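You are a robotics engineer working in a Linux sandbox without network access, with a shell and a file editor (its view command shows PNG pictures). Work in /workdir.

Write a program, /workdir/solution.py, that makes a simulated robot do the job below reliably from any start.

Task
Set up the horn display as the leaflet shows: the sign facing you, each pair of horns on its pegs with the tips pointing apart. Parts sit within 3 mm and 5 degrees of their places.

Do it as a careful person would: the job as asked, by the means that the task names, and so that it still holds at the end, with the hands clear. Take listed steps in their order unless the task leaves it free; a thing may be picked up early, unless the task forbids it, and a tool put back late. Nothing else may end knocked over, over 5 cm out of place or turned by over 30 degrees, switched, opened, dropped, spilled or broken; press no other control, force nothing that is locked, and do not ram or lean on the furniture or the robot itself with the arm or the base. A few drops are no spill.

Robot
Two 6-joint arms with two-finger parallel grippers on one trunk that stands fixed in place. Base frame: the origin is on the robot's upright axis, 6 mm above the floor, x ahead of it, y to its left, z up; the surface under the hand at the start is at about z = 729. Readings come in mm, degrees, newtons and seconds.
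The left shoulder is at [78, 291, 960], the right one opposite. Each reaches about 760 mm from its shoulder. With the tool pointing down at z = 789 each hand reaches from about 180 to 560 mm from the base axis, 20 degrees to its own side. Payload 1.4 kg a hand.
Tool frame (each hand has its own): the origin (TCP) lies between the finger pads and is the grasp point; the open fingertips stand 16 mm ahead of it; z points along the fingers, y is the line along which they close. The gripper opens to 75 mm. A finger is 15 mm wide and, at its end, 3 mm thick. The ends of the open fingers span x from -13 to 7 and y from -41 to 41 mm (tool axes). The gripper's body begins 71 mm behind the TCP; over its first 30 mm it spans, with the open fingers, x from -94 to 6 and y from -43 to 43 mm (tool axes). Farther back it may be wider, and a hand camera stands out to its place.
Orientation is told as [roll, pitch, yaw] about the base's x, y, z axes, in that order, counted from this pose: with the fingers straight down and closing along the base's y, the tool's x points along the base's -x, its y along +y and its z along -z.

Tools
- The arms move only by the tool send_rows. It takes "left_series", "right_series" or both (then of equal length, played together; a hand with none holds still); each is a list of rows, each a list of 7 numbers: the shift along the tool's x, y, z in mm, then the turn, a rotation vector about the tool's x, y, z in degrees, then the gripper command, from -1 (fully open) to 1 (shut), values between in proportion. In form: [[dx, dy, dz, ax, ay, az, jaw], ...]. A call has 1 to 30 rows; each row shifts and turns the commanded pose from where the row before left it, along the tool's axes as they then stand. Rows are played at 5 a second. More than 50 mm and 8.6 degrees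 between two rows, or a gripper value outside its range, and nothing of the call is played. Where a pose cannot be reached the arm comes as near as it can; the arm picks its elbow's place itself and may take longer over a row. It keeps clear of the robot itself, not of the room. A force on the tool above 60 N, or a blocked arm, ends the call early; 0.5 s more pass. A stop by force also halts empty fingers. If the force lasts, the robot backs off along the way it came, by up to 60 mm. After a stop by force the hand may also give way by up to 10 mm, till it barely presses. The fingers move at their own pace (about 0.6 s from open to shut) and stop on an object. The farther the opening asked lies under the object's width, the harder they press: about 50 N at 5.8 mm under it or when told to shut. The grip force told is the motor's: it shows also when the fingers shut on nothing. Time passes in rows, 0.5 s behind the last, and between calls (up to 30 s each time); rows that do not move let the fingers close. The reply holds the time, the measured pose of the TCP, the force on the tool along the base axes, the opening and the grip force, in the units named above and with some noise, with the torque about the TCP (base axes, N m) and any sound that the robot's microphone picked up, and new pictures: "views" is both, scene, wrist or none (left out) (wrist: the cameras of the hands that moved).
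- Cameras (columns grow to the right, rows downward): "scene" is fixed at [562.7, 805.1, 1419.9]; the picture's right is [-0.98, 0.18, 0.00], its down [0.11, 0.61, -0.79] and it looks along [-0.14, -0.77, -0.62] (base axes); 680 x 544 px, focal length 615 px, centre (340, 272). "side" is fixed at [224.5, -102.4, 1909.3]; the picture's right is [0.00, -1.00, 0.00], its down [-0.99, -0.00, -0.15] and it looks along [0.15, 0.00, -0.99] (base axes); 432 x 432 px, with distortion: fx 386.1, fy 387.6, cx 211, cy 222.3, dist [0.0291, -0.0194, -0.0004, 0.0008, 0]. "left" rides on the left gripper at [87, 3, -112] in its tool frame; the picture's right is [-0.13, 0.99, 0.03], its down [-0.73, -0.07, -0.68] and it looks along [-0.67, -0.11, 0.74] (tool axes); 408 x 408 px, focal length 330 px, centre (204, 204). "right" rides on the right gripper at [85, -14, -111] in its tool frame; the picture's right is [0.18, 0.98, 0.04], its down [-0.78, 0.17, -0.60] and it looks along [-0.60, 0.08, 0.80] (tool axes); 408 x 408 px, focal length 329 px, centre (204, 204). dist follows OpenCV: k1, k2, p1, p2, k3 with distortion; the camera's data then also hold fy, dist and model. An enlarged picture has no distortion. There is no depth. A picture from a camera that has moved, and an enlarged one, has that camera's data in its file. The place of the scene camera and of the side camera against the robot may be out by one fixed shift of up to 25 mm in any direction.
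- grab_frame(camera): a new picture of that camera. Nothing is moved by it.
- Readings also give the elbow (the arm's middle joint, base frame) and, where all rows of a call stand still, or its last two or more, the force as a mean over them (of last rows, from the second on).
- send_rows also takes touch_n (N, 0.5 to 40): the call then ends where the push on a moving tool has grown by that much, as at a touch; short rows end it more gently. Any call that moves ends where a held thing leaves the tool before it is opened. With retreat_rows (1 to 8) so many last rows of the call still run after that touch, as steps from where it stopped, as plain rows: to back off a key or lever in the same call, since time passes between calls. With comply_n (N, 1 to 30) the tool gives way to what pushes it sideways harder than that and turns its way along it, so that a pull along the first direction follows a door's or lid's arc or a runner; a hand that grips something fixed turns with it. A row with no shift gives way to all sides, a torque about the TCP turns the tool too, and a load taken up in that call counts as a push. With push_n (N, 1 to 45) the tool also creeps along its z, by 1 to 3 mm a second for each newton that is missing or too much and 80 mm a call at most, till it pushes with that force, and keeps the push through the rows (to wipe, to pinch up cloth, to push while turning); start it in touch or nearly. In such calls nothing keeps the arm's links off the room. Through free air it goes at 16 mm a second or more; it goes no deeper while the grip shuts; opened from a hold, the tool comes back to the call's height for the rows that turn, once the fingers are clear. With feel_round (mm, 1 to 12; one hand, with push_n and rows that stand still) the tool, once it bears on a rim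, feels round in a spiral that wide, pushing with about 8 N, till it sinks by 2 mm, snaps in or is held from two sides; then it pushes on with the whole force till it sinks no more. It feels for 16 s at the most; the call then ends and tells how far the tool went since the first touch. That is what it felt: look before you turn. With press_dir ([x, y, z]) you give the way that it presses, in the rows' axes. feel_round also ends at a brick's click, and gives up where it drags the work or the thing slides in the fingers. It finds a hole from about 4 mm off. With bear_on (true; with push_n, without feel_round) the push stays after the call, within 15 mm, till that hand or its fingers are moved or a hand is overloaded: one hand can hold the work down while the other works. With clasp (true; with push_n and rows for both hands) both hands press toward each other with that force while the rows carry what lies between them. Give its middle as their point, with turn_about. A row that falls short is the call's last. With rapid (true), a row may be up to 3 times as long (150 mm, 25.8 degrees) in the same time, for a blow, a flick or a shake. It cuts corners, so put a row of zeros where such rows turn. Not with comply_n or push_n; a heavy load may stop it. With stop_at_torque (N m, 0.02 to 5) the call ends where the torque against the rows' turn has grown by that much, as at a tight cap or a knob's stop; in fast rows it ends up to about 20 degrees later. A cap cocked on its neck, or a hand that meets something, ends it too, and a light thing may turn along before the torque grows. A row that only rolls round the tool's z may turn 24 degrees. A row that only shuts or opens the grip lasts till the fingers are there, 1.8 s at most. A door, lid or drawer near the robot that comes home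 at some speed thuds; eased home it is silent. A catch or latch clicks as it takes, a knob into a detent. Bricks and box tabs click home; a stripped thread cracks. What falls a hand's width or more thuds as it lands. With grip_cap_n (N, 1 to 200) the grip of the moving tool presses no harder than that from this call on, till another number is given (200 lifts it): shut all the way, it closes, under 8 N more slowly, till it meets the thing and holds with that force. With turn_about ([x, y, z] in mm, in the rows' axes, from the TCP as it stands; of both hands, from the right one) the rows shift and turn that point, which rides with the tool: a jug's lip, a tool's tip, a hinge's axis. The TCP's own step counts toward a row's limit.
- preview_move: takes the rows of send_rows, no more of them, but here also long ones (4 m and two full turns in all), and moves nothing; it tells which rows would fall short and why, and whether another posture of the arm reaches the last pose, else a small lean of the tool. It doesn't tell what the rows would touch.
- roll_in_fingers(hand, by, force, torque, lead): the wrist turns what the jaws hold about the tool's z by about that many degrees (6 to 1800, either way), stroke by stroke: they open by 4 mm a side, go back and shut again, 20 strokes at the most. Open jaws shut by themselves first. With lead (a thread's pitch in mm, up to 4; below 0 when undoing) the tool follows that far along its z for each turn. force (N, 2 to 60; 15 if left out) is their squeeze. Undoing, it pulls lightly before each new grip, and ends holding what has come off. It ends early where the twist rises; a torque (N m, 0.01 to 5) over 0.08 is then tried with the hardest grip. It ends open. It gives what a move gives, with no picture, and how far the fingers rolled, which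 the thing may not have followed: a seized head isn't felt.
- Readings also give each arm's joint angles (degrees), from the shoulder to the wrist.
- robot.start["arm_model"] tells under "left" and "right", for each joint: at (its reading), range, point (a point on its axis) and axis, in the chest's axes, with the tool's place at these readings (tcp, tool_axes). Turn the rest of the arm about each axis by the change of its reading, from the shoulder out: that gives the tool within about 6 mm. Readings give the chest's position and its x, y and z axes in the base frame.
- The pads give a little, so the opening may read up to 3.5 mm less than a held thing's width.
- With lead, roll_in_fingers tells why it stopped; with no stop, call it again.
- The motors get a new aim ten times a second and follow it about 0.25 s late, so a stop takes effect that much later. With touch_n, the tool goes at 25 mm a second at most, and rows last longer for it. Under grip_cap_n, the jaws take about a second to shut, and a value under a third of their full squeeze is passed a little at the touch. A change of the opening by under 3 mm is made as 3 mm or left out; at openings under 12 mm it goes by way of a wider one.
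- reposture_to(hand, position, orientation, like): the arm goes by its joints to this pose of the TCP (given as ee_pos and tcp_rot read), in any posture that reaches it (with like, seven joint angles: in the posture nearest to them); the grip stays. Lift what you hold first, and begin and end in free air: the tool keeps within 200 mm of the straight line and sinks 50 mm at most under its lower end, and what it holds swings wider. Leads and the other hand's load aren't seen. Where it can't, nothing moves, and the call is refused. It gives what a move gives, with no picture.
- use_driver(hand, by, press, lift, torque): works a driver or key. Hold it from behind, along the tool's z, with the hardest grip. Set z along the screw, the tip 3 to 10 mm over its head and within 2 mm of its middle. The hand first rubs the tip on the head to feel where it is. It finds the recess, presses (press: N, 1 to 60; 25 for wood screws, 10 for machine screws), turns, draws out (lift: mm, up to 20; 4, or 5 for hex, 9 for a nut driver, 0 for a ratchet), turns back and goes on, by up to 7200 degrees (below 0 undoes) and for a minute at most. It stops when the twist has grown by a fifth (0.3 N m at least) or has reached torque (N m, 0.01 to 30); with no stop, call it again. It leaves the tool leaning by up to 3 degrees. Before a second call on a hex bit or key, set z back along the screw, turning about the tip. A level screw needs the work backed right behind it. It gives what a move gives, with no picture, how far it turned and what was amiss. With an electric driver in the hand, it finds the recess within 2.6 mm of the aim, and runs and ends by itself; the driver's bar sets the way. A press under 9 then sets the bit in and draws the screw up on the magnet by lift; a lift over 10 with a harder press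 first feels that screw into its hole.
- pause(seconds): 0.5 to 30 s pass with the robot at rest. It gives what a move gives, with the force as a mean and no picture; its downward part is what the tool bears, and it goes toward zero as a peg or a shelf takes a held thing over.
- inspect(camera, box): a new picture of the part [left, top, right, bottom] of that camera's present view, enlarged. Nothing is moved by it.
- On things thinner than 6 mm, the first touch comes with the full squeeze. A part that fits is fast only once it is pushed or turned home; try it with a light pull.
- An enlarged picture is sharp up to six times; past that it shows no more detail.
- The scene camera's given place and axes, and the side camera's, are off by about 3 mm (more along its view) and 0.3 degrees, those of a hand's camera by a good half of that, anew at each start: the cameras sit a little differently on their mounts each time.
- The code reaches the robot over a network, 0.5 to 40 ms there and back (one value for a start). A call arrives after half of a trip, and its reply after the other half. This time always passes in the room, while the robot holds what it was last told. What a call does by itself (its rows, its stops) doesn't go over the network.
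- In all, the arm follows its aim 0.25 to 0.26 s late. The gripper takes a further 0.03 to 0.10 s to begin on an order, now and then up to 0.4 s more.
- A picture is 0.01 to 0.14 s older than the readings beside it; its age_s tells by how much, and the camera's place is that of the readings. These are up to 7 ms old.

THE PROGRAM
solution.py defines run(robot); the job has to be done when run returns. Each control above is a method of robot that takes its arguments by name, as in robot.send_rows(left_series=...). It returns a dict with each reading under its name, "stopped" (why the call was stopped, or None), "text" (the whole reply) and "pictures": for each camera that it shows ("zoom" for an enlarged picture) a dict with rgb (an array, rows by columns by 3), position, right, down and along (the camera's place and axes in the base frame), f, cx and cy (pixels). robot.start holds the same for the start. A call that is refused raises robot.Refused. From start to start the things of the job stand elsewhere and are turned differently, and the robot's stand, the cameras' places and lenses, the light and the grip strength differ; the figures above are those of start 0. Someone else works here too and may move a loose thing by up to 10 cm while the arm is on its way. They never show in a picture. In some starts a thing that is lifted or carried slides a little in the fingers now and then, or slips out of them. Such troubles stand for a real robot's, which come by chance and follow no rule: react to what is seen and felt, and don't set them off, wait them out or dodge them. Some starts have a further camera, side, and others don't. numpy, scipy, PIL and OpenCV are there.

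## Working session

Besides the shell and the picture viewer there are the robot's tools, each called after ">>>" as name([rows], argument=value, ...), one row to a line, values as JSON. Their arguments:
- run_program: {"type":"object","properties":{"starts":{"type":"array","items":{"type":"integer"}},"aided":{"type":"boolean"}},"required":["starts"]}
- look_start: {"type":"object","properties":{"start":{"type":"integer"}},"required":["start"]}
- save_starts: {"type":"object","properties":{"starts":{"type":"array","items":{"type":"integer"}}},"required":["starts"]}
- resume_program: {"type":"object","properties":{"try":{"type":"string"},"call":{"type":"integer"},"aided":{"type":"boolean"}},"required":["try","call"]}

Start 0 reads:
time_s: 0.0
left_ee_pos: [295.0, 155.8, 997.2]
left_tcp_rot: [-0.3, 0.0, -0.1]
left_ft_force: [-0.1, -0.1, -0.2]
left_torque: [0.0, -0.02, -0.01]
left_grip_width: 75.0
left_grasp_force: 0.0
left_joint angles: [27.2, 9.2, 0.0, 90.8, 79.9, 89.7, 27.1]
left_elbow: [115.0, 272.0, 1220.8]
right_ee_pos: [263.9, -459.4, 961.9]
right_tcp_rot: [-0.5, 0.0, -0.2]
right_ft_force: [-0.5, -0.5, -0.3]
right_torque: [0.0, 0.06, 0.04]
right_grip_width: 75.0
right_grasp_force: 0.1
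right_joint angles: [-32.5, 4.8, 0.0, 103.7, 71.2, 90.4, -32.4]
right_elbow: [95.9, -323.0, 1223.0]
chest position: [-0.2, 0.1, 959.9]
chest axes: [[1.0, 0.0, 0.0], [0.0, 1.0, 0.0], [0.0, 0.0, 1.0]]
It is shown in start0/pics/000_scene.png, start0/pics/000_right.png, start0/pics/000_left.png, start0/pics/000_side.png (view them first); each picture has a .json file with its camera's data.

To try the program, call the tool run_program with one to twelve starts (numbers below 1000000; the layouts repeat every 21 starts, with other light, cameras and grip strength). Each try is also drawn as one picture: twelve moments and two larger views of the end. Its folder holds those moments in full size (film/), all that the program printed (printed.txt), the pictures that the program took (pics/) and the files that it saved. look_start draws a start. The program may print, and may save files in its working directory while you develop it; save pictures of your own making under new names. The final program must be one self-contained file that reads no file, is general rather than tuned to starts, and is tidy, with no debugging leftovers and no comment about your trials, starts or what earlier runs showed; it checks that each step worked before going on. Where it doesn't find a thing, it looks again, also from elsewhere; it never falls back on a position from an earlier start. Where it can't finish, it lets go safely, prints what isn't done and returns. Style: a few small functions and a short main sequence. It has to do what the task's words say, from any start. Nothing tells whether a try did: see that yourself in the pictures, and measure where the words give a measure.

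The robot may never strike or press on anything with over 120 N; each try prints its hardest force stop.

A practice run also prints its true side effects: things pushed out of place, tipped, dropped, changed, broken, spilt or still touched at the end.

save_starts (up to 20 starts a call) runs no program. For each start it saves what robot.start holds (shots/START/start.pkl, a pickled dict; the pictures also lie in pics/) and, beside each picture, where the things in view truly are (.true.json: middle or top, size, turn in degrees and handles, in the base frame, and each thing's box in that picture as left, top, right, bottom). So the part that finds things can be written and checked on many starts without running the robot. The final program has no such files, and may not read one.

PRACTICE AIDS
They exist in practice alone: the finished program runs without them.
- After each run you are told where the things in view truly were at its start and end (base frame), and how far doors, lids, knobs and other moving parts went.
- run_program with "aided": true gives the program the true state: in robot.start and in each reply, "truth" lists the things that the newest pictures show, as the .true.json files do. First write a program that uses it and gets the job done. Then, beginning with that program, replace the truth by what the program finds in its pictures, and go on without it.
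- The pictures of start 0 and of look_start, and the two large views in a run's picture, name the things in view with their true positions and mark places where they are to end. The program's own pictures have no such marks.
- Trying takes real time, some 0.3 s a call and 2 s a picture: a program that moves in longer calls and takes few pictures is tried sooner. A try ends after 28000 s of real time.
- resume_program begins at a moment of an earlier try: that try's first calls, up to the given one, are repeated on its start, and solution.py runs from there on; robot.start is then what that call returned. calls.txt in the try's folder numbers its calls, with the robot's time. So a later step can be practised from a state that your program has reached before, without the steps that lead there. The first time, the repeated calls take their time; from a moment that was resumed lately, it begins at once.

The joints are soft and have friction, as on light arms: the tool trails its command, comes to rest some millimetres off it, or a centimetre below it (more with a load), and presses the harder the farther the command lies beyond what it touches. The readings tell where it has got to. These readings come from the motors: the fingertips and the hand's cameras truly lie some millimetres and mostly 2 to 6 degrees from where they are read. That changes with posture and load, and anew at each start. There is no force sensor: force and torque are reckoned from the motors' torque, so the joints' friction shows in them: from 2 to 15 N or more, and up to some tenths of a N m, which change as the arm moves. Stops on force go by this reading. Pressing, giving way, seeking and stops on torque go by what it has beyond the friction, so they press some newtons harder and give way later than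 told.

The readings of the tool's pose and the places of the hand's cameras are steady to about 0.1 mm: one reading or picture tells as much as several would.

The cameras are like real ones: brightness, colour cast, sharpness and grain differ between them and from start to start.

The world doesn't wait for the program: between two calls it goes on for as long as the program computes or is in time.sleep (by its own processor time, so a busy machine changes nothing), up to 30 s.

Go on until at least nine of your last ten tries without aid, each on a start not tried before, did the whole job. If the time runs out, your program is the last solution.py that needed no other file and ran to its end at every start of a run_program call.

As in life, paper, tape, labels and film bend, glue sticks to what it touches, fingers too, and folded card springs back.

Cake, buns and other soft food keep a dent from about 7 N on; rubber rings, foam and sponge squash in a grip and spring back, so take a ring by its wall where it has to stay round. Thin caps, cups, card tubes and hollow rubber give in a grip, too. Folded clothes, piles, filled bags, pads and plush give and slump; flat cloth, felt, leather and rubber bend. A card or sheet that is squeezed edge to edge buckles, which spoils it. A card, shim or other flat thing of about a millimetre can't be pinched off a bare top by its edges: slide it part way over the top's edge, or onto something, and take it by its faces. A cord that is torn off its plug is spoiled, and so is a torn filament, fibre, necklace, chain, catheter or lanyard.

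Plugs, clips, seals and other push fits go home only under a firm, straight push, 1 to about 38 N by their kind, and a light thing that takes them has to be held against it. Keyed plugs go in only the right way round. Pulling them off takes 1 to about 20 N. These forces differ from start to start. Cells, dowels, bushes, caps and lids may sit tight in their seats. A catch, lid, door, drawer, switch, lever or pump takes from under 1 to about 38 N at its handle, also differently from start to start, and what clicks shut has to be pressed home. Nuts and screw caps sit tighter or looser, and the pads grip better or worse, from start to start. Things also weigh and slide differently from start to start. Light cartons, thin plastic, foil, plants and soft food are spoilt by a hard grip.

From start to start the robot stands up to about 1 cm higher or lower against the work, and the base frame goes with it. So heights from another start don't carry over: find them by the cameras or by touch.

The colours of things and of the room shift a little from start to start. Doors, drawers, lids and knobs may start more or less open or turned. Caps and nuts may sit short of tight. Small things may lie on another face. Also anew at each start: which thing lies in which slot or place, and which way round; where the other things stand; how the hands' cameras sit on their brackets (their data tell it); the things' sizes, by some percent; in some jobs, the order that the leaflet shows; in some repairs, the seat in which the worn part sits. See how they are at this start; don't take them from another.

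```bash
cd /workdir; ls -laR . | head -50; for f in start0/pics/*.json; do echo $f; cat $f; echo; done
```

```text
.:
total 16
drwxr-xr-x  4 agent agent 4096 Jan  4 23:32 .
drwxr-xr-x 22 root  root  4096 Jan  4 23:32 ..
drwxr-xr-x  2 agent agent 4096 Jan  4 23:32 pics
drwxr-xr-x  3 agent agent 4096 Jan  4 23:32 start0

./pics:
total 8
drwxr-xr-x 2 agent agent 4096 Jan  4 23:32 .
drwxr-xr-x 4 agent agent 4096 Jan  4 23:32 ..

./start0:
total 12
drwxr-xr-x 3 agent agent 4096 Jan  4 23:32 .
drwxr-xr-x 4 agent agent 4096 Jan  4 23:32 ..
drwxr-xr-x 2 agent agent 4096 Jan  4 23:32 pics

./start0/pics:
total 1304
drwxr-xr-x 2 agent agent   4096 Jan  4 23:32 .
drwxr-xr-x 3 agent agent   4096 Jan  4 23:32 ..
-rw-r--r-- 1 agent agent    196 Jan  1  1970 000_left.json
-rw-r--r-- 1 agent agent 270880 Jan  1  1970 000_left.png
-rw-r--r-- 1 agent agent    196 Jan  1  1970 000_right.json
-rw-r--r-- 1 agent agent 237416 Jan  1  1970 000_right.png
-rw-r--r-- 1 agent agent    196 Jan  1  1970 000_scene.json
-rw-r--r-- 1 agent agent 504310 Jan  1  1970 000_scene.png
-rw-r--r-- 1 agent agent    273 Jan  1  1970 000_side.json
-rw-r--r-- 1 agent agent 289863 Jan  1  1970 000_side.png
start0/pics/000_left.json
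{"position": [207.5, 159.5, 1109.5], "right": [0.1287, 0.991, -0.0368], "down": [0.7318, -0.0698, 0.678], "along": [0.6693, -0.1141, -0.7342], "f": 330.2, "cx": 204.0, "cy": 204.0, "age_s": 0.019}
start0/pics/000_right.json
{"position": [178.1, -472.4, 1074.3], "right": [-0.1806, 0.9822, -0.053], "down": [0.778, 0.1757, 0.6031], "along": [0.6017, 0.0677, -0.7959], "f": 329.2, "cx": 204.0, "cy": 204.0, "age_s": 0.032}
start0/pics/000_scene.json
{"position": [562.7, 805.1, 1419.9], "right": [-0.9842, 0.1769, 0.0], "down": [0.1096, 0.6096, -0.7851], "along": [-0.1389, -0.7727, -0.6194], "f": 614.9, "cx": 340.0, "cy": 272.0, "age_s": 0.066}
start0/pics/000_side.json
{"position": [224.5, -102.4, 1909.3], "right": [0.0039, -1.0, 0.0], "down": [-0.9892, -0.0038, -0.1467], "along": [0.1467, 0.0006, -0.9892], "f": 386.1, "cx": 211.0, "cy": 222.3, "fy": 387.6, "dist": [0.0291, -0.0194, -0.0004, 0.0008, 0], "model": "radial", "age_s": 0.044}
```

View /workdir/start0/pics/000_scene.png

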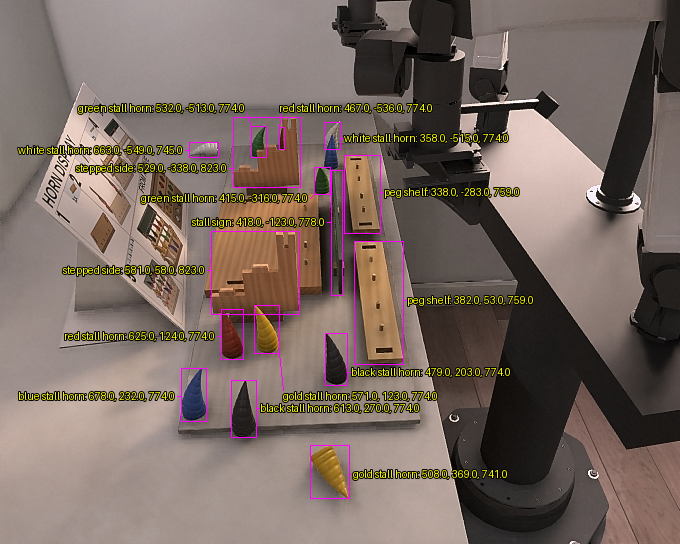

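View /workdir/start0/pics/000_right.png

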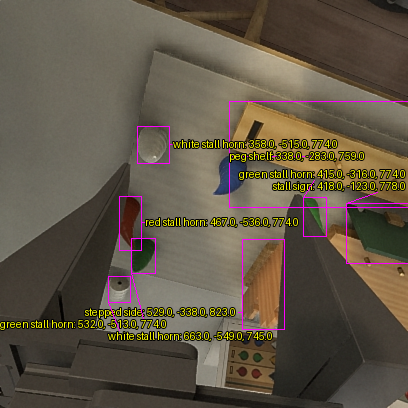

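View /workdir/start0/pics/000_left.png

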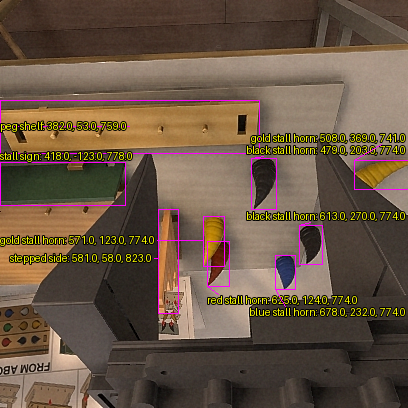

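View /workdir/start0/pics/000_side.png

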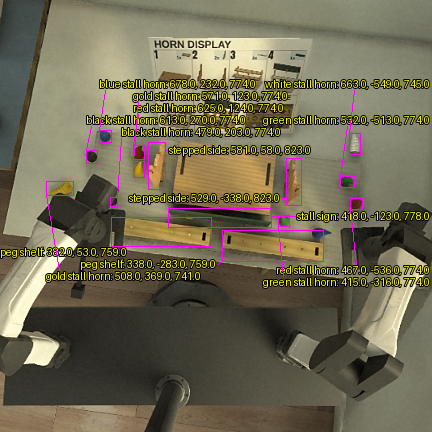

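>>> save_starts(starts=[0,1,2,3,4,5,6,7,8,9,10,11,12,13,14,15,16,17,18,19])

```text
shots/0: start.pkl, pics/000_scene.true.json, pics/000_right.true.json, pics/000_left.true.json, pics/000_side.true.json
shots/1: start.pkl, pics/000_scene.true.json, pics/000_right.true.json, pics/000_left.true.json, pics/000_side.true.json
shots/2: start.pkl, pics/000_scene.true.json, pics/000_right.true.json, pics/000_left.true.json, pics/000_side.true.json
shots/3: start.pkl, pics/000_scene.true.json, pics/000_right.true.json, pics/000_left.true.json, pics/000_side.true.json
shots/4: start.pkl, pics/000_scene.true.json, pics/000_right.true.json, pics/000_left.true.json, pics/000_side.true.json
shots/5: start.pkl, pics/000_scene.true.json, pics/000_right.true.json, pics/000_left.true.json, pics/000_side.true.json
shots/6: start.pkl, pics/000_scene.true.json, pics/000_right.true.json, pics/000_left.true.json, pics/000_side.true.json
shots/7: start.pkl, pics/000_scene.true.json, pics/000_right.true.json, pics/000_left.true.json, pics/000_side.true.json
shots/8: start.pkl, pics/000_scene.true.json, pics/000_right.true.json, pics/000_left.true.json, pics/000_side.true.json
shots/9: start.pkl, pics/000_scene.true.json, pics/000_right.true.json, pics/000_left.true.json, pics/000_side.true.json
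shots/10: start.pkl, pics/000_scene.true.json, pics/000_right.true.json, pics/000_left.true.json, pics/000_side.true.json
shots/11: start.pkl, pics/000_scene.true.json, pics/000_right.true.json, pics/000_left.true.json, pics/000_side.true.json
shots/12: start.pkl, pics/000_scene.true.json, pics/000_right.true.json, pics/000_left.true.json, pics/000_side.true.json
shots/13: start.pkl, pics/000_scene.true.json, pics/000_right.true.json, pics/000_left.true.json, pics/000_side.true.json
shots/14: start.pkl, pics/000_scene.true.json, pics/000_right.true.json, pics/000_left.true.json, pics/000_side.true.json
shots/15: start.pkl, pics/000_scene.true.json, pics/000_right.true.json, pics/000_left.true.json, pics/000_side.true.json
shots/16: start.pkl, pics/000_scene.true.json, pics/000_right.true.json, pics/000_left.true.json, pics/000_side.true.json
shots/17: start.pkl, pics/000_scene.true.json, pics/000_right.true.json, pics/000_left.true.json, pics/000_side.true.json
shots/18: start.pkl, pics/000_scene.true.json, pics/000_right.true.json, pics/000_left.true.json, pics/000_side.true.json
shots/19: start.pkl, pics/000_scene.true.json, pics/000_right.true.json, pics/000_left.true.json, pics/000_side.true.json
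```

```bash
cd /workdir; nproc; free -g; python3 -c "import sys,numpy,scipy,cv2,PIL; print(sys.version,numpy.__version__,scipy.__version__,cv2.__version__,PIL.__version__)"; pip list 2>/dev/null | head -60; which gcc g++ cc
```

```text
2
               total        used        free      shared  buff/cache   available
Mem:               3           0           3           0           0           3
Swap:              0           0           0
3.13.15 (main, Aug  5 2026, 12:25:43) [GCC 15.3.0] 2.3.5 1.16.1 4.12.0 12.3.0which: no gcc in (/usr/local/sbin:/usr/local/bin:/usr/sbin:/usr/bin:/sbin:/bin)
which: no g++ in (/usr/local/sbin:/usr/local/bin:/usr/sbin:/usr/bin:/sbin:/bin)
which: no cc in (/usr/local/sbin:/usr/local/bin:/usr/sbin:/usr/bin:/sbin:/bin)
```

```bash
cd /workdir; ls shots/0 shots/0/pics; cat shots/0/pics/000_scene.true.json; echo; python3 -c "
import pickle
d=pickle.load(open('shots/0/start.pkl','rb'))
for k,v in d.items():
    if k=='pictures':
        for c,p in v.items(): print(c,{a:(b.shape if a=='rgb' else b) for a,b in p.items()})
    else: print(k,':',v)
"
```

```text
shots/0:
pics
start.pkl

shots/0/pics:
000_left.json
000_left.png
000_left.true.json
000_right.json
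000_right.png
000_right.true.json
000_scene.json
000_scene.png
000_scene.true.json
000_side.json
000_side.png
000_side.true.json
{"time_s": 0.0, "things": [{"name": "stepped side", "centre": [581.0, 58.0, 823.0], "size": [9.0, 138.0, 165.0], "yaw": 83.0, "tilt": 0, "foot_top_z": [740.0, 905.0], "box": [211, 231, 299, 314]}, {"name": "peg shelf", "centre": [382.0, 53.0, 759.0], "size": [299.0, 52.0, 21.0], "yaw": -97.0, "tilt": 0, "foot_top_z": [748.0, 769.0], "box": [354, 241, 403, 364]}, {"name": "stepped side", "centre": [529.0, -338.0, 823.0], "size": [9.0, 138.0, 165.0], "yaw": 83.0, "tilt": 0, "foot_top_z": [740.0, 905.0], "box": [233, 117, 300, 187]}, {"name": "peg shelf", "centre": [338.0, -283.0, 759.0], "size": [299.0, 52.0, 21.0], "yaw": 83.0, "tilt": 0, "foot_top_z": [748.0, 769.0], "box": [344, 155, 380, 233]}, {"name": "stall sign", "centre": [418.0, -123.0, 778.0], "size": [299.0, 6.0, 75.0], "yaw": 83.0, "tilt": 0, "foot_top_z": [740.0, 815.0], "box": [331, 170, 342, 295]}, {"name": "black stall horn", "centre": [613.0, 270.0, 774.0], "size": [32.0, 40.0, 68.0], "yaw": 154.0, "tilt": 0, "foot_top_z": [740.0, 808.0], "box": [231, 380, 256, 437]}, {"name": "black stall horn", "centre": [479.0, 203.0, 774.0], "size": [32.0, 40.0, 68.0], "yaw": -156.0, "tilt": 0, "foot_top_z": [740.0, 808.0], "box": [325, 333, 347, 385]}, {"name": "red stall horn", "centre": [625.0, 124.0, 774.0], "size": [32.0, 40.0, 68.0], "yaw": -162.0, "tilt": 0, "foot_top_z": [740.0, 808.0], "box": [221, 309, 243, 359]}, {"name": "red stall horn", "centre": [467.0, -536.0, 774.0], "size": [32.0, 40.0, 68.0], "yaw": -13.0, "tilt": 0, "foot_top_z": [740.0, 808.0], "box": [279, 127, 284, 149]}, {"name": "gold stall horn", "centre": [508.0, 369.0, 741.0], "size": [32.0, 40.0, 68.0], "yaw": -162.0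, "tilt": 111, "foot_top_z": [707.0, 775.0], "box": [310, 445, 349, 498]}, {"name": "gold stall horn", "centre": [571.0, 123.0, 774.0], "size": [32.0, 40.0, 68.0], "yaw": -146.0, "tilt": 0, "foot_top_z": [740.0, 808.0], "box": [254, 305, 279, 353]}, {"name": "green stall horn", "centre": [532.0, -513.0, 774.0], "size": [32.0, 40.0, 68.0], "yaw": 92.0, "tilt": 0, "foot_top_z": [740.0, 808.0], "box": [251, 126, 266, 157]}, {"name": "green stall horn", "centre": [415.0, -316.0, 774.0], "size": [32.0, 40.0, 68.0], "yaw": -17.0, "tilt": 0, "foot_top_z": [740.0, 808.0], "box": [314, 167, 330, 194]}, {"name": "white stall horn", "centre": [358.0, -515.0, 774.0], "size": [32.0, 40.0, 68.0], "yaw": 61.0, "tilt": 0, "foot_top_z": [740.0, 808.0], "box": [324, 122, 340, 149]}, {"name": "white stall horn", "centre": [663.0, -549.0, 745.0], "size": [32.0, 40.0, 68.0], "yaw": -96.0, "tilt": 83, "foot_top_z": [719.0, 771.0], "box": [189, 142, 218, 157]}, {"name": "blue stall horn", "centre": [678.0, 232.0, 774.0], "size": [32.0, 40.0, 68.0], "yaw": 124.0, "tilt": 0, "foot_top_z": [740.0, 808.0], "box": [181, 368, 206, 421]}]}
stopped : None
text : time_s: 0.0
left_ee_pos: [295.0, 155.8, 997.2]
left_tcp_rot: [-0.3, 0.0, -0.1]
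left_ft_force: [-0.1, -0.1, -0.2]
left_torque: [0.0, -0.02, -0.01]
left_grip_width: 75.0
left_grasp_force: 0.0
left_joint angles: [27.2, 9.2, 0.0, 90.8, 79.9, 89.7, 27.1]
left_elbow: [115.0, 272.0, 1220.8]
right_ee_pos: [263.9, -459.4, 961.9]
right_tcp_rot: [-0.5, 0.0, -0.2]
right_ft_force: [-0.5, -0.5, -0.3]
right_torque: [0.0, 0.06, 0.04]
right_grip_width: 75.0
right_grasp_force: 0.1
right_joint angles: [-32.5, 4.8, 0.0, 103.7, 71.2, 90.4, -32.4]
right_elbow: [95.9, -323.0, 1223.0]
chest position: [-0.2, 0.1, 959.9]
chest axes: [[1.0, 0.0, 0.0], [0.0, 1.0, 0.0], [0.0, 0.0, 1.0]]
time_s : 0.0
left_ee_pos : [295.0, 155.8, 997.2]
left_tcp_rot : [-0.3, 0.0, -0.1]
left_ft_force : [-0.1, -0.1, -0.2]
left_torque : [0.0, -0.02, -0.01]
left_grip_width : 75.0
left_grasp_force : 0.0
left_joint angles : [27.2, 9.2, 0.0, 90.8, 79.9, 89.7, 27.1]
left_elbow : [115.0, 272.0, 1220.8]
right_ee_pos : [263.9, -459.4, 961.9]
right_tcp_rot : [-0.5, 0.0, -0.2]
right_ft_force : [-0.5, -0.5, -0.3]
right_torque : [0.0, 0.06, 0.04]
right_grip_width : 75.0
right_grasp_force : 0.1
right_joint angles : [-32.5, 4.8, 0.0, 103.7, 71.2, 90.4, -32.4]
right_elbow : [95.9, -323.0, 1223.0]
chest position : [-0.2, 0.1, 959.9]
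chest axes : [[1.0, 0.0, 0.0], [0.0, 1.0, 0.0], [0.0, 0.0, 1.0]]
scene {'position': array([ 562.7,  805.1, 1419.9]), 'right': array([-0.9842,  0.1769,  0.    ]), 'down': array([ 0.1096,  0.6096, -0.7851]), 'along': array([-0.1389, -0.7727, -0.6194]), 'f': 614.9, 'cx': 340.0, 'cy': 272.0, 'age_s': 0.066, 'rgb': (544, 680, 3)}
right {'position': array([ 178.1, -472.4, 1074.3]), 'right': array([-0.1806,  0.9822, -0.053 ]), 'down': array([0.778 , 0.1757, 0.6031]), 'along': array([ 0.6017,  0.0677, -0.7959]), 'f': 329.2, 'cx': 204.0, 'cy': 204.0, 'age_s': 0.032, 'rgb': (408, 408, 3)}
left {'position': array([ 207.5,  159.5, 1109.5]), 'right': array([ 0.1287,  0.991 , -0.0368]), 'down': array([ 0.7318, -0.0698,  0.678 ]), 'along': array([ 0.6693, -0.1141, -0.7342]), 'f': 330.2, 'cx': 204.0, 'cy': 204.0, 'age_s': 0.019, 'rgb': (408, 408, 3)}
side {'position': array([ 224.5, -102.4, 1909.3]), 'right': array([ 0.0039, -1.    ,  0.    ]), 'down': array([-0.9892, -0.0038, -0.1467]), 'along': array([ 1.467e-01,  6.000e-04, -9.892e-01]), 'f': 386.1, 'cx': 211.0, 'cy': 222.3, 'fy': 387.6, 'dist': array([ 0.0291, -0.0194, -0.0004,  0.0008,  0.    ]), 'model': 'radial', 'age_s': 0.044, 'rgb': (432, 432, 3)}
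arm_model : {'left': {'at': [27.2, 9.16, 0.0, 90.78, 79.93, 89.75, 27.07], 'range': [[-148.0, 173.0], [-88.0, 118.0], [0.0, 0.0], [2.0, 175.0], [-88.0, 88.0], [2.0, 178.0], [-118.0, 118.0]], 'point': [[60.0, 300.0, -40.9], [77.8, 290.8, 0.0], [77.8, 290.8, 0.0], [115.1, 271.6, 260.6], [339.0, 156.6, 277.5], [374.3, 138.5, 203.6], [339.1, 156.3, 168.2]], 'axis': [[0.0, 0.0, -1.0], [0.4571, 0.8894, 0.0], [0.0, 0.0, 0.0], [0.4571, 0.8894, 0.0], [0.4571, 0.8894, 0.0], [0.8894, -0.4571, 0.0023], [0.0, 0.005, 1.0]], 'slides': [False, False, False, False, False, False, False], 'tcp': [295.1, 155.8, 37.2], 'tool_axes': [[-1.0, 0.0023, 0.0], [0.0023, 1.0, -0.005], [0.0, -0.005, -1.0]]}, 'right': {'at': [-32.53, 4.83, 0.0, 103.67, 71.22, 90.41, -32.37], 'range': [[-148.0, 173.0], [-88.0, 118.0], [0.0, 0.0], [2.0, 175.0], [-88.0, 88.0], [2.0, 178.0], [-118.0, 118.0]], 'point': [[60.0, -300.0, -40.9], [76.9, -310.7, 0.0], [76.9, -310.7, 0.0], [95.6, -322.7, 263.1], [307.5, -457.9, 242.2], [341.1, -479.3, 168.4], [307.8, -458.4, 132.9]], 'axis': [[0.0, 0.0, 1.0], [0.5378, 0.8431, 0.0], [0.0, 0.0, 0.0], [0.5378, 0.8431, 0.0], [0.5378, 0.8431, 0.0], [-0.8431, 0.5378, -0.0049], [0.0002, -0.0087, -1.0]], 'slides': [False, False, False, False, False, False, False], 'tcp': [263.9, -459.4, 1.9], 'tool_axes': [[-1.0, 0.0029, -0.0003], [0.0029, 1.0, -0.0087], [0.0002, -0.0087, -1.0]]}}
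```

```bash
cd /workdir; mkdir -p tmp; python3 -c "
import cv2,numpy as np
for k in range(0,20,6):
    ims=[cv2.imread(f'shots/{i}/pics/000_scene.png') for i in range(k,min(20,k+6))]
    print([i.shape for i in ims])
    ims=[cv2.resize(i,(680,544)) for i in ims]
    while len(ims)<6: ims.append(ims[0]*0)
    cv2.imwrite(f'tmp/sc{k}.jpg',np.vstack([np.hstack(ims[:3]),np.hstack(ims[3:])]))
"
python3 -c "
import pickle,numpy as np
for i in range(20):
    d=pickle.load(open(f'/workdir/shots/{i}/start.pkl','rb'))
    print(i,[(c,p['position'],p['rgb'].shape[:2],round(p['f'])) for c,p in d['pictures'].items() if c in('scene','side')], d['left_ee_pos'],d['right_ee_pos'])
"
```

```text
[(544, 680, 3), (544, 680, 3), (544, 680, 3), (544, 680, 3), (544, 680, 3), (544, 680, 3)]
[(544, 680, 3), (544, 680, 3), (544, 680, 3), (544, 680, 3), (544, 680, 3), (544, 680, 3)]
[(544, 680, 3), (544, 680, 3), (544, 680, 3), (544, 680, 3), (544, 680, 3), (544, 680, 3)]
[(544, 680, 3), (544, 680, 3)]
0 [('scene', array([ 562.7,  805.1, 1419.9]), (544, 680), 615), ('side', array([ 224.5, -102.4, 1909.3]), (432, 432), 386)] [295.0, 155.8, 997.2] [263.9, -459.4, 961.9]
1 [('scene', array([ 114.5,  453.1, 1707.1]), (544, 680), 638), ('side', array([ 255. , -123. , 1864.9]), (432, 432), 380)] [248.3, 481.5, 963.8] [272.1, -443.1, 960.5]
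2 [('scene', array([ 664.8,  920.7, 1654.4]), (544, 680), 747), ('side', array([ 162.9, -368.9, 1835.3]), (432, 432), 371)] [303.3, 387.0, 964.8] [314.2, -280.7, 966.8]
3 [('scene', array([ 738.4, -579.5, 1641.5]), (544, 680), 604), ('side', array([  78.6,  104.8, 1814.8]), (432, 432), 418)] [310.9, 360.6, 966.0] [241.4, -311.9, 970.7]
4 [('scene', array([ 594.2,  644.1, 1468.1]), (544, 680), 600), ('side', array([ 177.9, -158. , 1813.5]), (432, 432), 387)] [278.1, 434.9, 967.7] [340.0, -199.9, 969.5]
5 [('scene', array([ 682. ,  585.5, 1467.8]), (544, 680), 506), ('side', array([ 134.9, -351.4, 1838.9]), (432, 432), 426)] [271.9, -22.4, 966.4] [305.2, -315.2, 1028.5]
6 [('scene', array([ 462.4,  598.4, 1629.1]), (544, 680), 553), ('side', array([ 206.3,  -71.2, 1859.3]), (432, 432), 331)] [263.0, 454.4, 1006.1] [258.0, -470.9, 974.2]
7 [('scene', array([ 823.6, -284.2, 1672.1]), (544, 680), 475), ('side', array([ 179.4,  144.7, 1844.2]), (432, 432), 372)] [310.8, 244.1, 1018.3] [295.3, -407.0, 968.7]
8 [('scene', array([ 837.6,  766.7, 1728.2]), (544, 680), 747), ('side', array([  42.2, -448.2, 1833.5]), (432, 432), 421)] [314.8, 348.2, 964.4] [302.3, -355.2, 1009.1]
9 [('scene', array([  67.3,  783. , 1450.9]), (544, 680), 667), ('side', array([ 613.1, -196.3, 1887.5]), (432, 432), 326)] [328.5, 218.0, 966.1] [293.2, -411.7, 963.6]
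10 [('scene', array([ 289.6, -516.1, 1681.9]), (544, 680), 605), ('side', array([  81.7, -113.9, 2176.1]), (432, 432), 492)] [245.0, 478.8, 976.4] [275.5, -444.9, 976.2]
11 [('scene', array([ 711.9,  350.1, 1663.6]), (544, 680), 530), ('side', array([ 138.2,   52.5, 1799.5]), (432, 432), 382)] [361.7, 273.0, 971.7] [283.8, -431.0, 970.7]
12 [('scene', array([ 670.2,  438.8, 1648.7]), (544, 680), 484), ('side', array([ 206.8,  113.6, 1833.7]), (432, 432), 384)] [307.0, 380.2, 964.7] [305.5, -331.1, 965.5]
13 [('scene', array([-158.5,  631.5, 1985.1]), (544, 680), 743), ('side', array([ 665.9, -195.7, 1894.4]), (432, 432), 431)] [311.4, 119.1, 971.1] [262.4, -460.5, 969.8]
14 [('scene', array([ 929.1, -331.5, 1715.1]), (544, 680), 574), ('side', array([ 214.4,   10.1, 1888.2]), (432, 432), 334)] [264.1, 458.9, 993.5] [257.8, -465.8, 961.8]
15 [('scene', array([ 495.4,  644.8, 1642.4]), (544, 680), 567), ('side', array([  71.6,  136.5, 1836.9]), (432, 432), 390)] [186.3, 526.6, 998.5] [306.7, -375.7, 972.3]
16 [('scene', array([ 3.1300e+01, -1.0000e-01,  1.4663e+03]), (544, 680), 309), ('side', array([ 633.9,   76.4, 1825. ]), (432, 432), 431)] [324.7, 77.9, 958.1] [335.1, -206.7, 958.1]
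17 [('scene', array([ 779.8,  395.1, 1591.9]), (544, 680), 521), ('side', array([ 116.6,  122.3, 1811.9]), (432, 432), 363)] [290.4, 416.4, 958.4] [274.9, -575.9, 961.5]
18 [('scene', array([ 655.9, 1030.3, 1633.5]), (544, 680), 747), ('side', array([  79.2,  -67.8, 1784. ]), (432, 432), 336)] [240.0, 483.9, 968.7] [277.3, -436.3, 967.6]
19 [('scene', array([ 728.4, -560.5, 1633.2]), (544, 680), 536), ('side', array([ 201.4, -283.9, 1822.5]), (432, 432), 363)] [296.3, 403.2, 966.4] [346.9, -252.0, 968.7]
```

>>> save_starts(starts=[20,21,22,23])

```text
shots/20: start.pkl, pics/000_scene.true.json, pics/000_right.true.json, pics/000_left.true.json, pics/000_side.true.json
shots/21: start.pkl, pics/000_scene.true.json, pics/000_right.true.json, pics/000_left.true.json, pics/000_side.true.json
shots/22: start.pkl, pics/000_scene.true.json, pics/000_right.true.json, pics/000_left.true.json, pics/000_side.true.json
shots/23: start.pkl, pics/000_scene.true.json, pics/000_right.true.json, pics/000_left.true.json, pics/000_side.true.json
```

View /workdir/tmp/sc0.jpg

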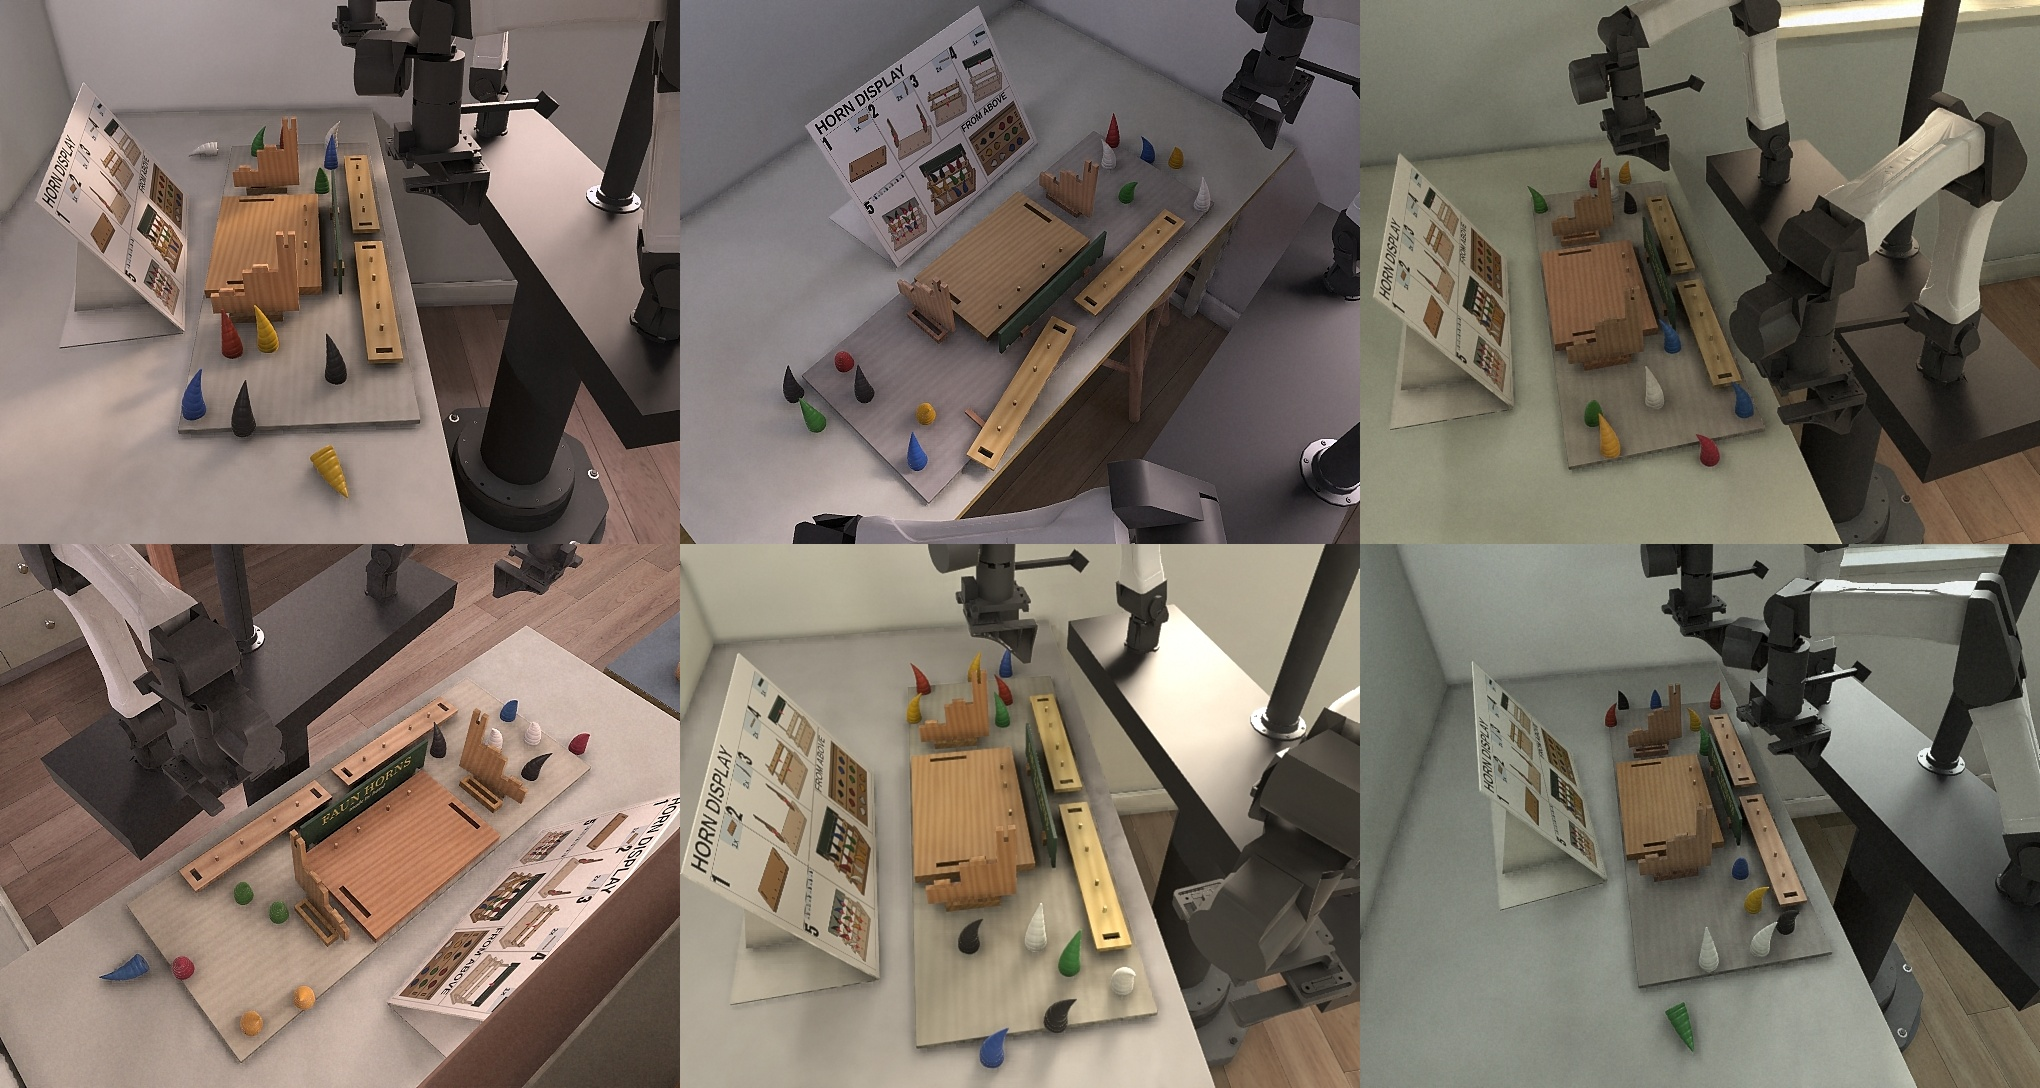

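View /workdir/tmp/sc6.jpg

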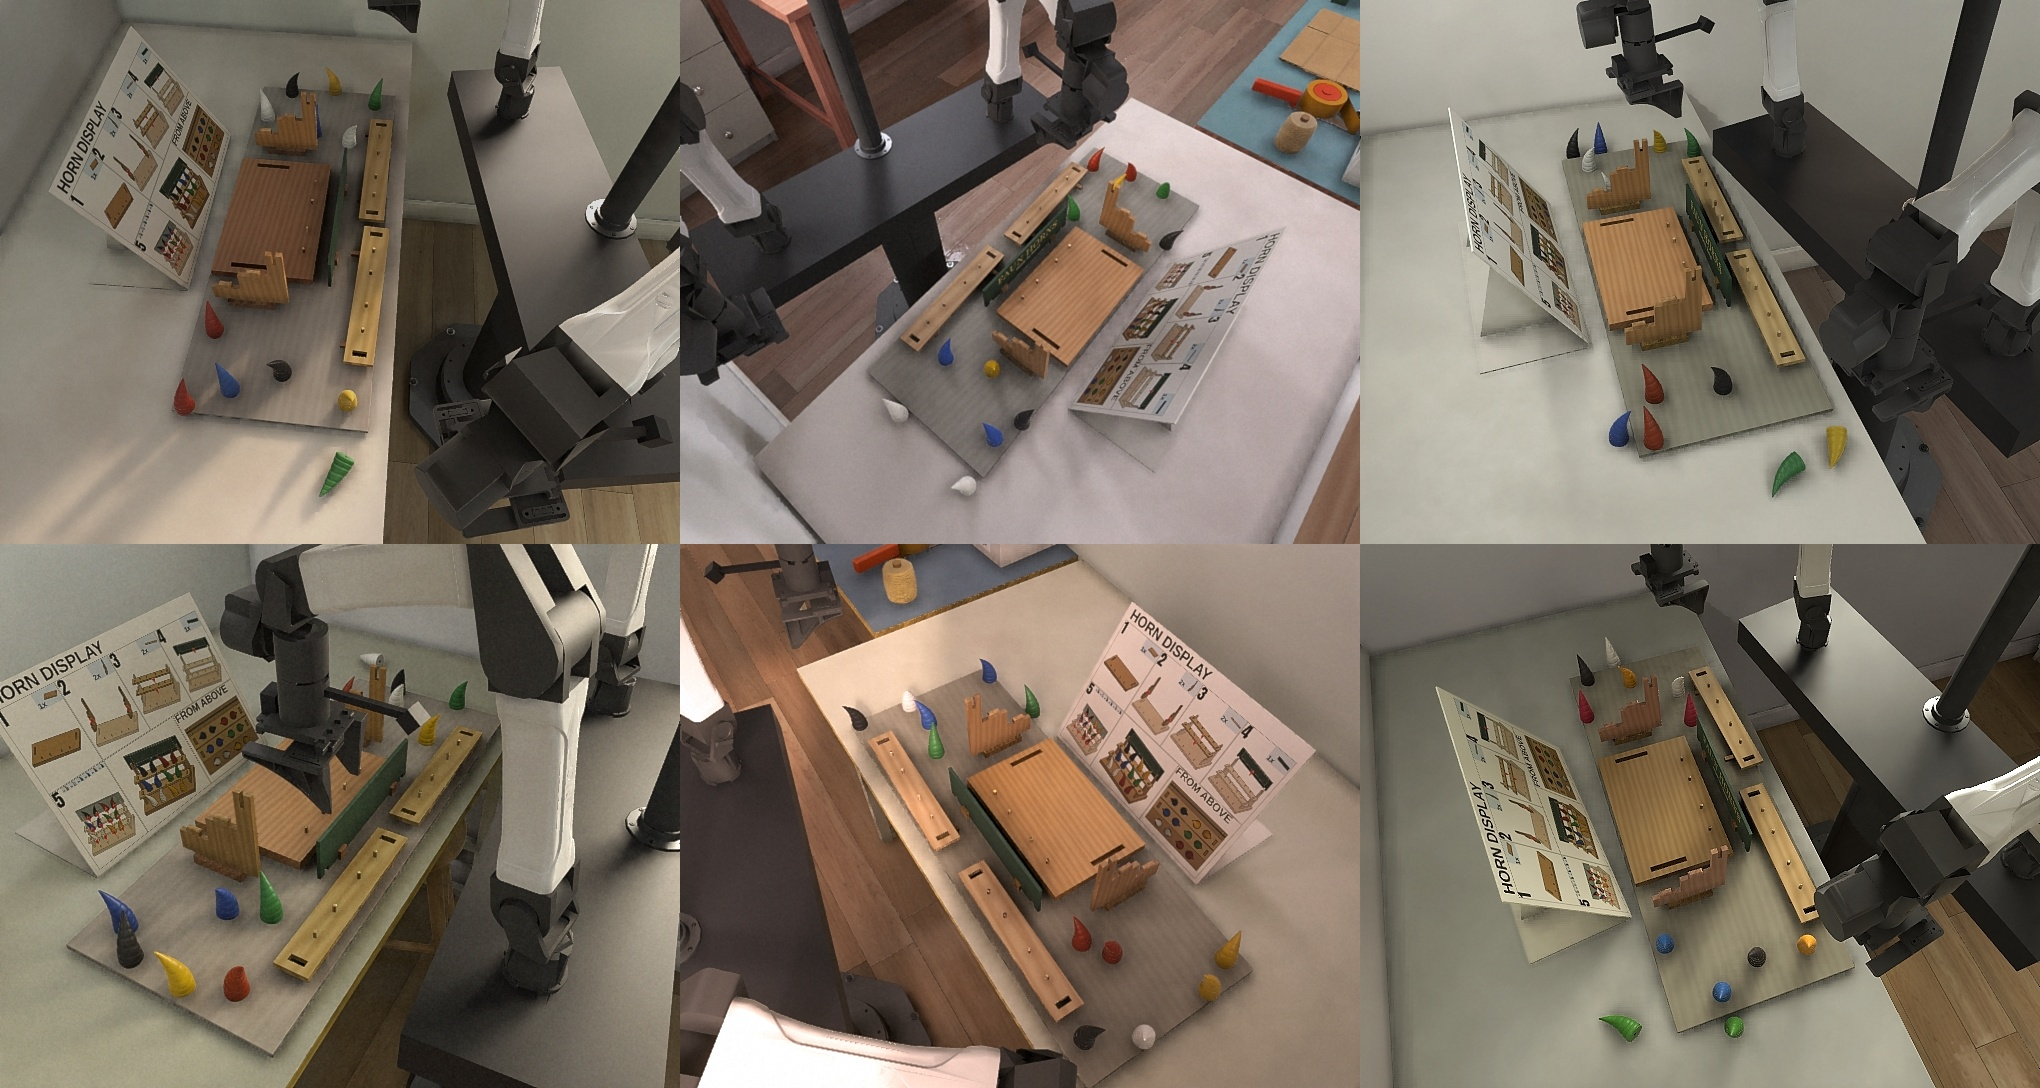

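View /workdir/tmp/sc12.jpg

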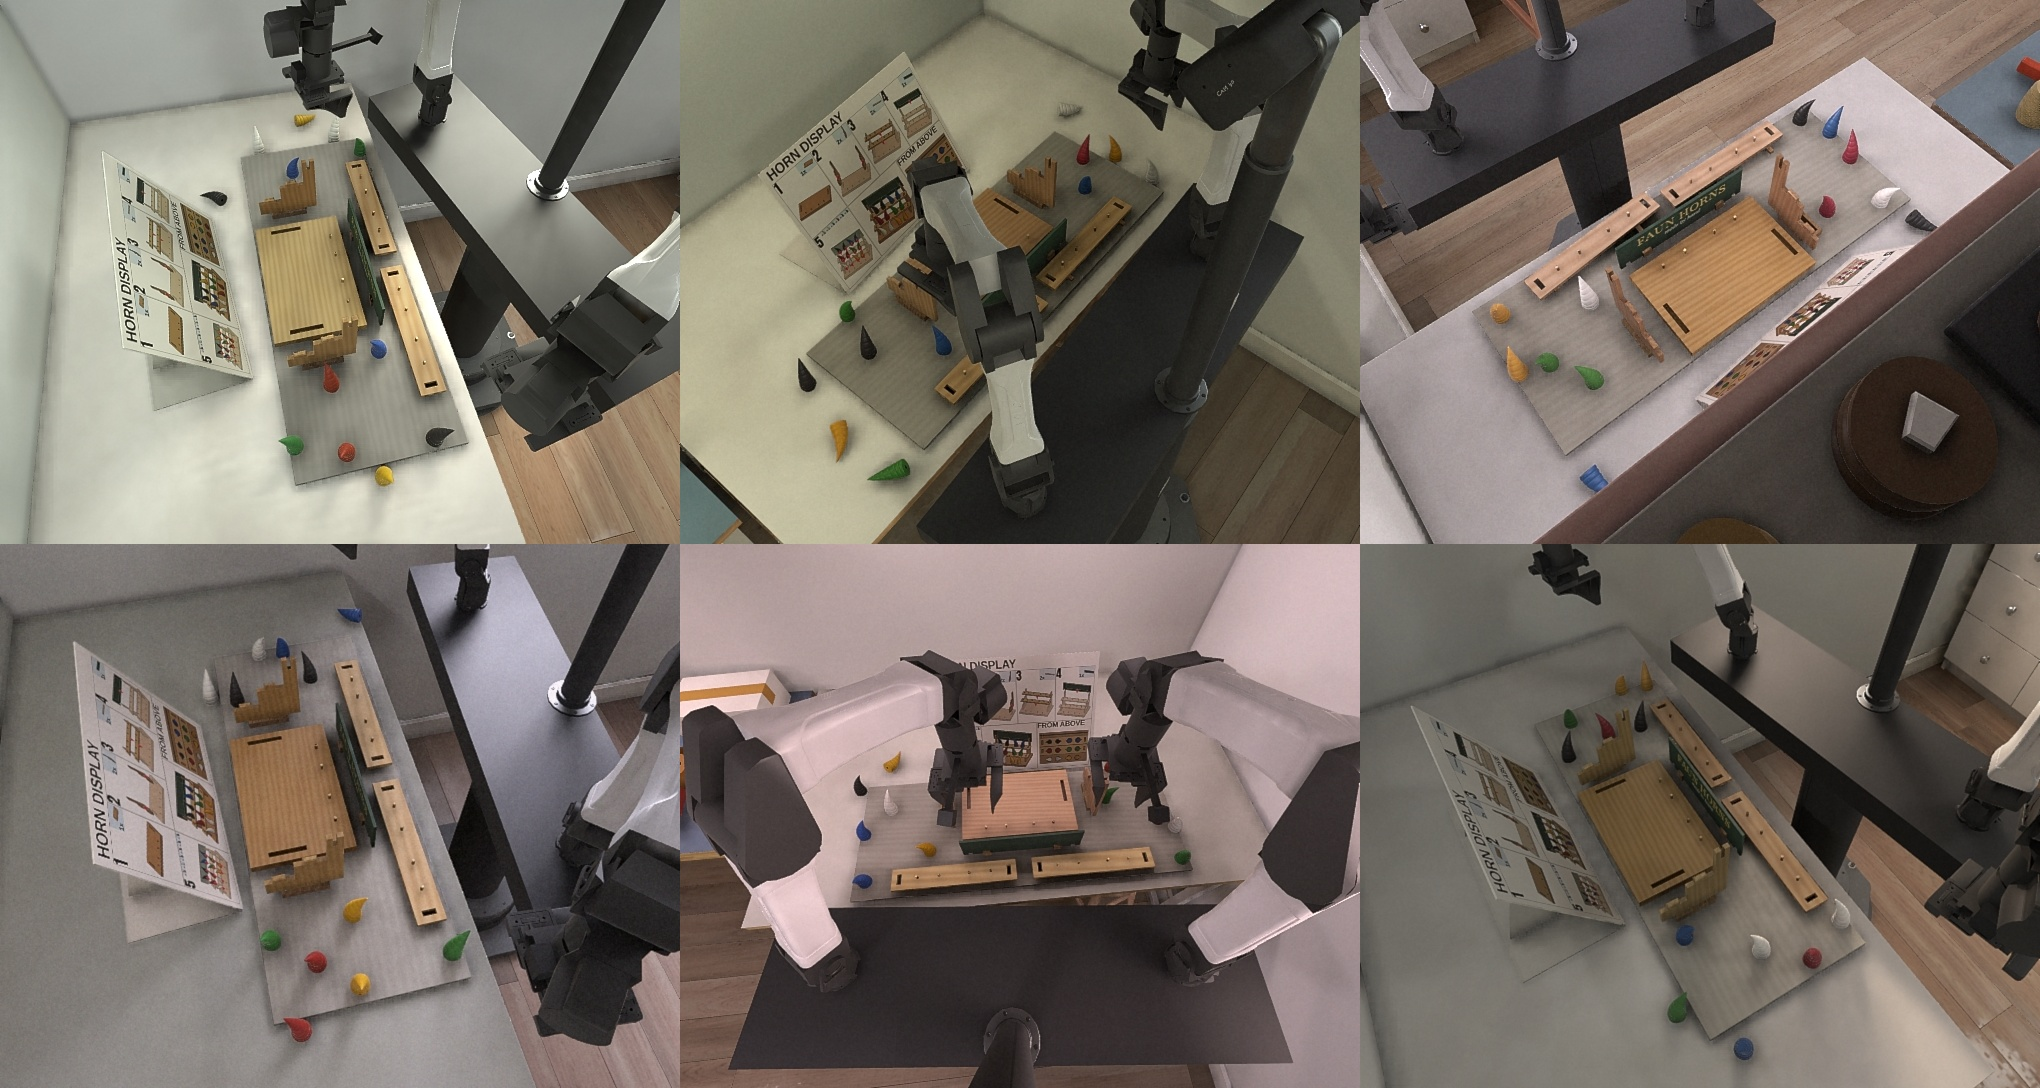

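```bash
cd /workdir; cat > solution.py <<'E'
import pickle
def run(robot):
    print(dir(robot))
    print(robot.start.get('truth'))
    out=[]
    for box in ([120,0,370,280],[240,110,360,230],[160,140,280,260],[160,60,280,180],[230,20,350,140],[200,180,440,370],[200,260,320,360],[340,140,460,240],[270,300,420,480],[90,340,250,480]):
        r=robot.inspect(camera='scene',box=box)
        print(r['text'], {k:v for k,v in r['pictures']['zoom'].items() if k!='rgb'}, r['pictures']['zoom']['rgb'].shape)
        out.append(r)
    pickle.dump(out,open('insp.pkl','wb'))
E
```

```text
(no output)
```

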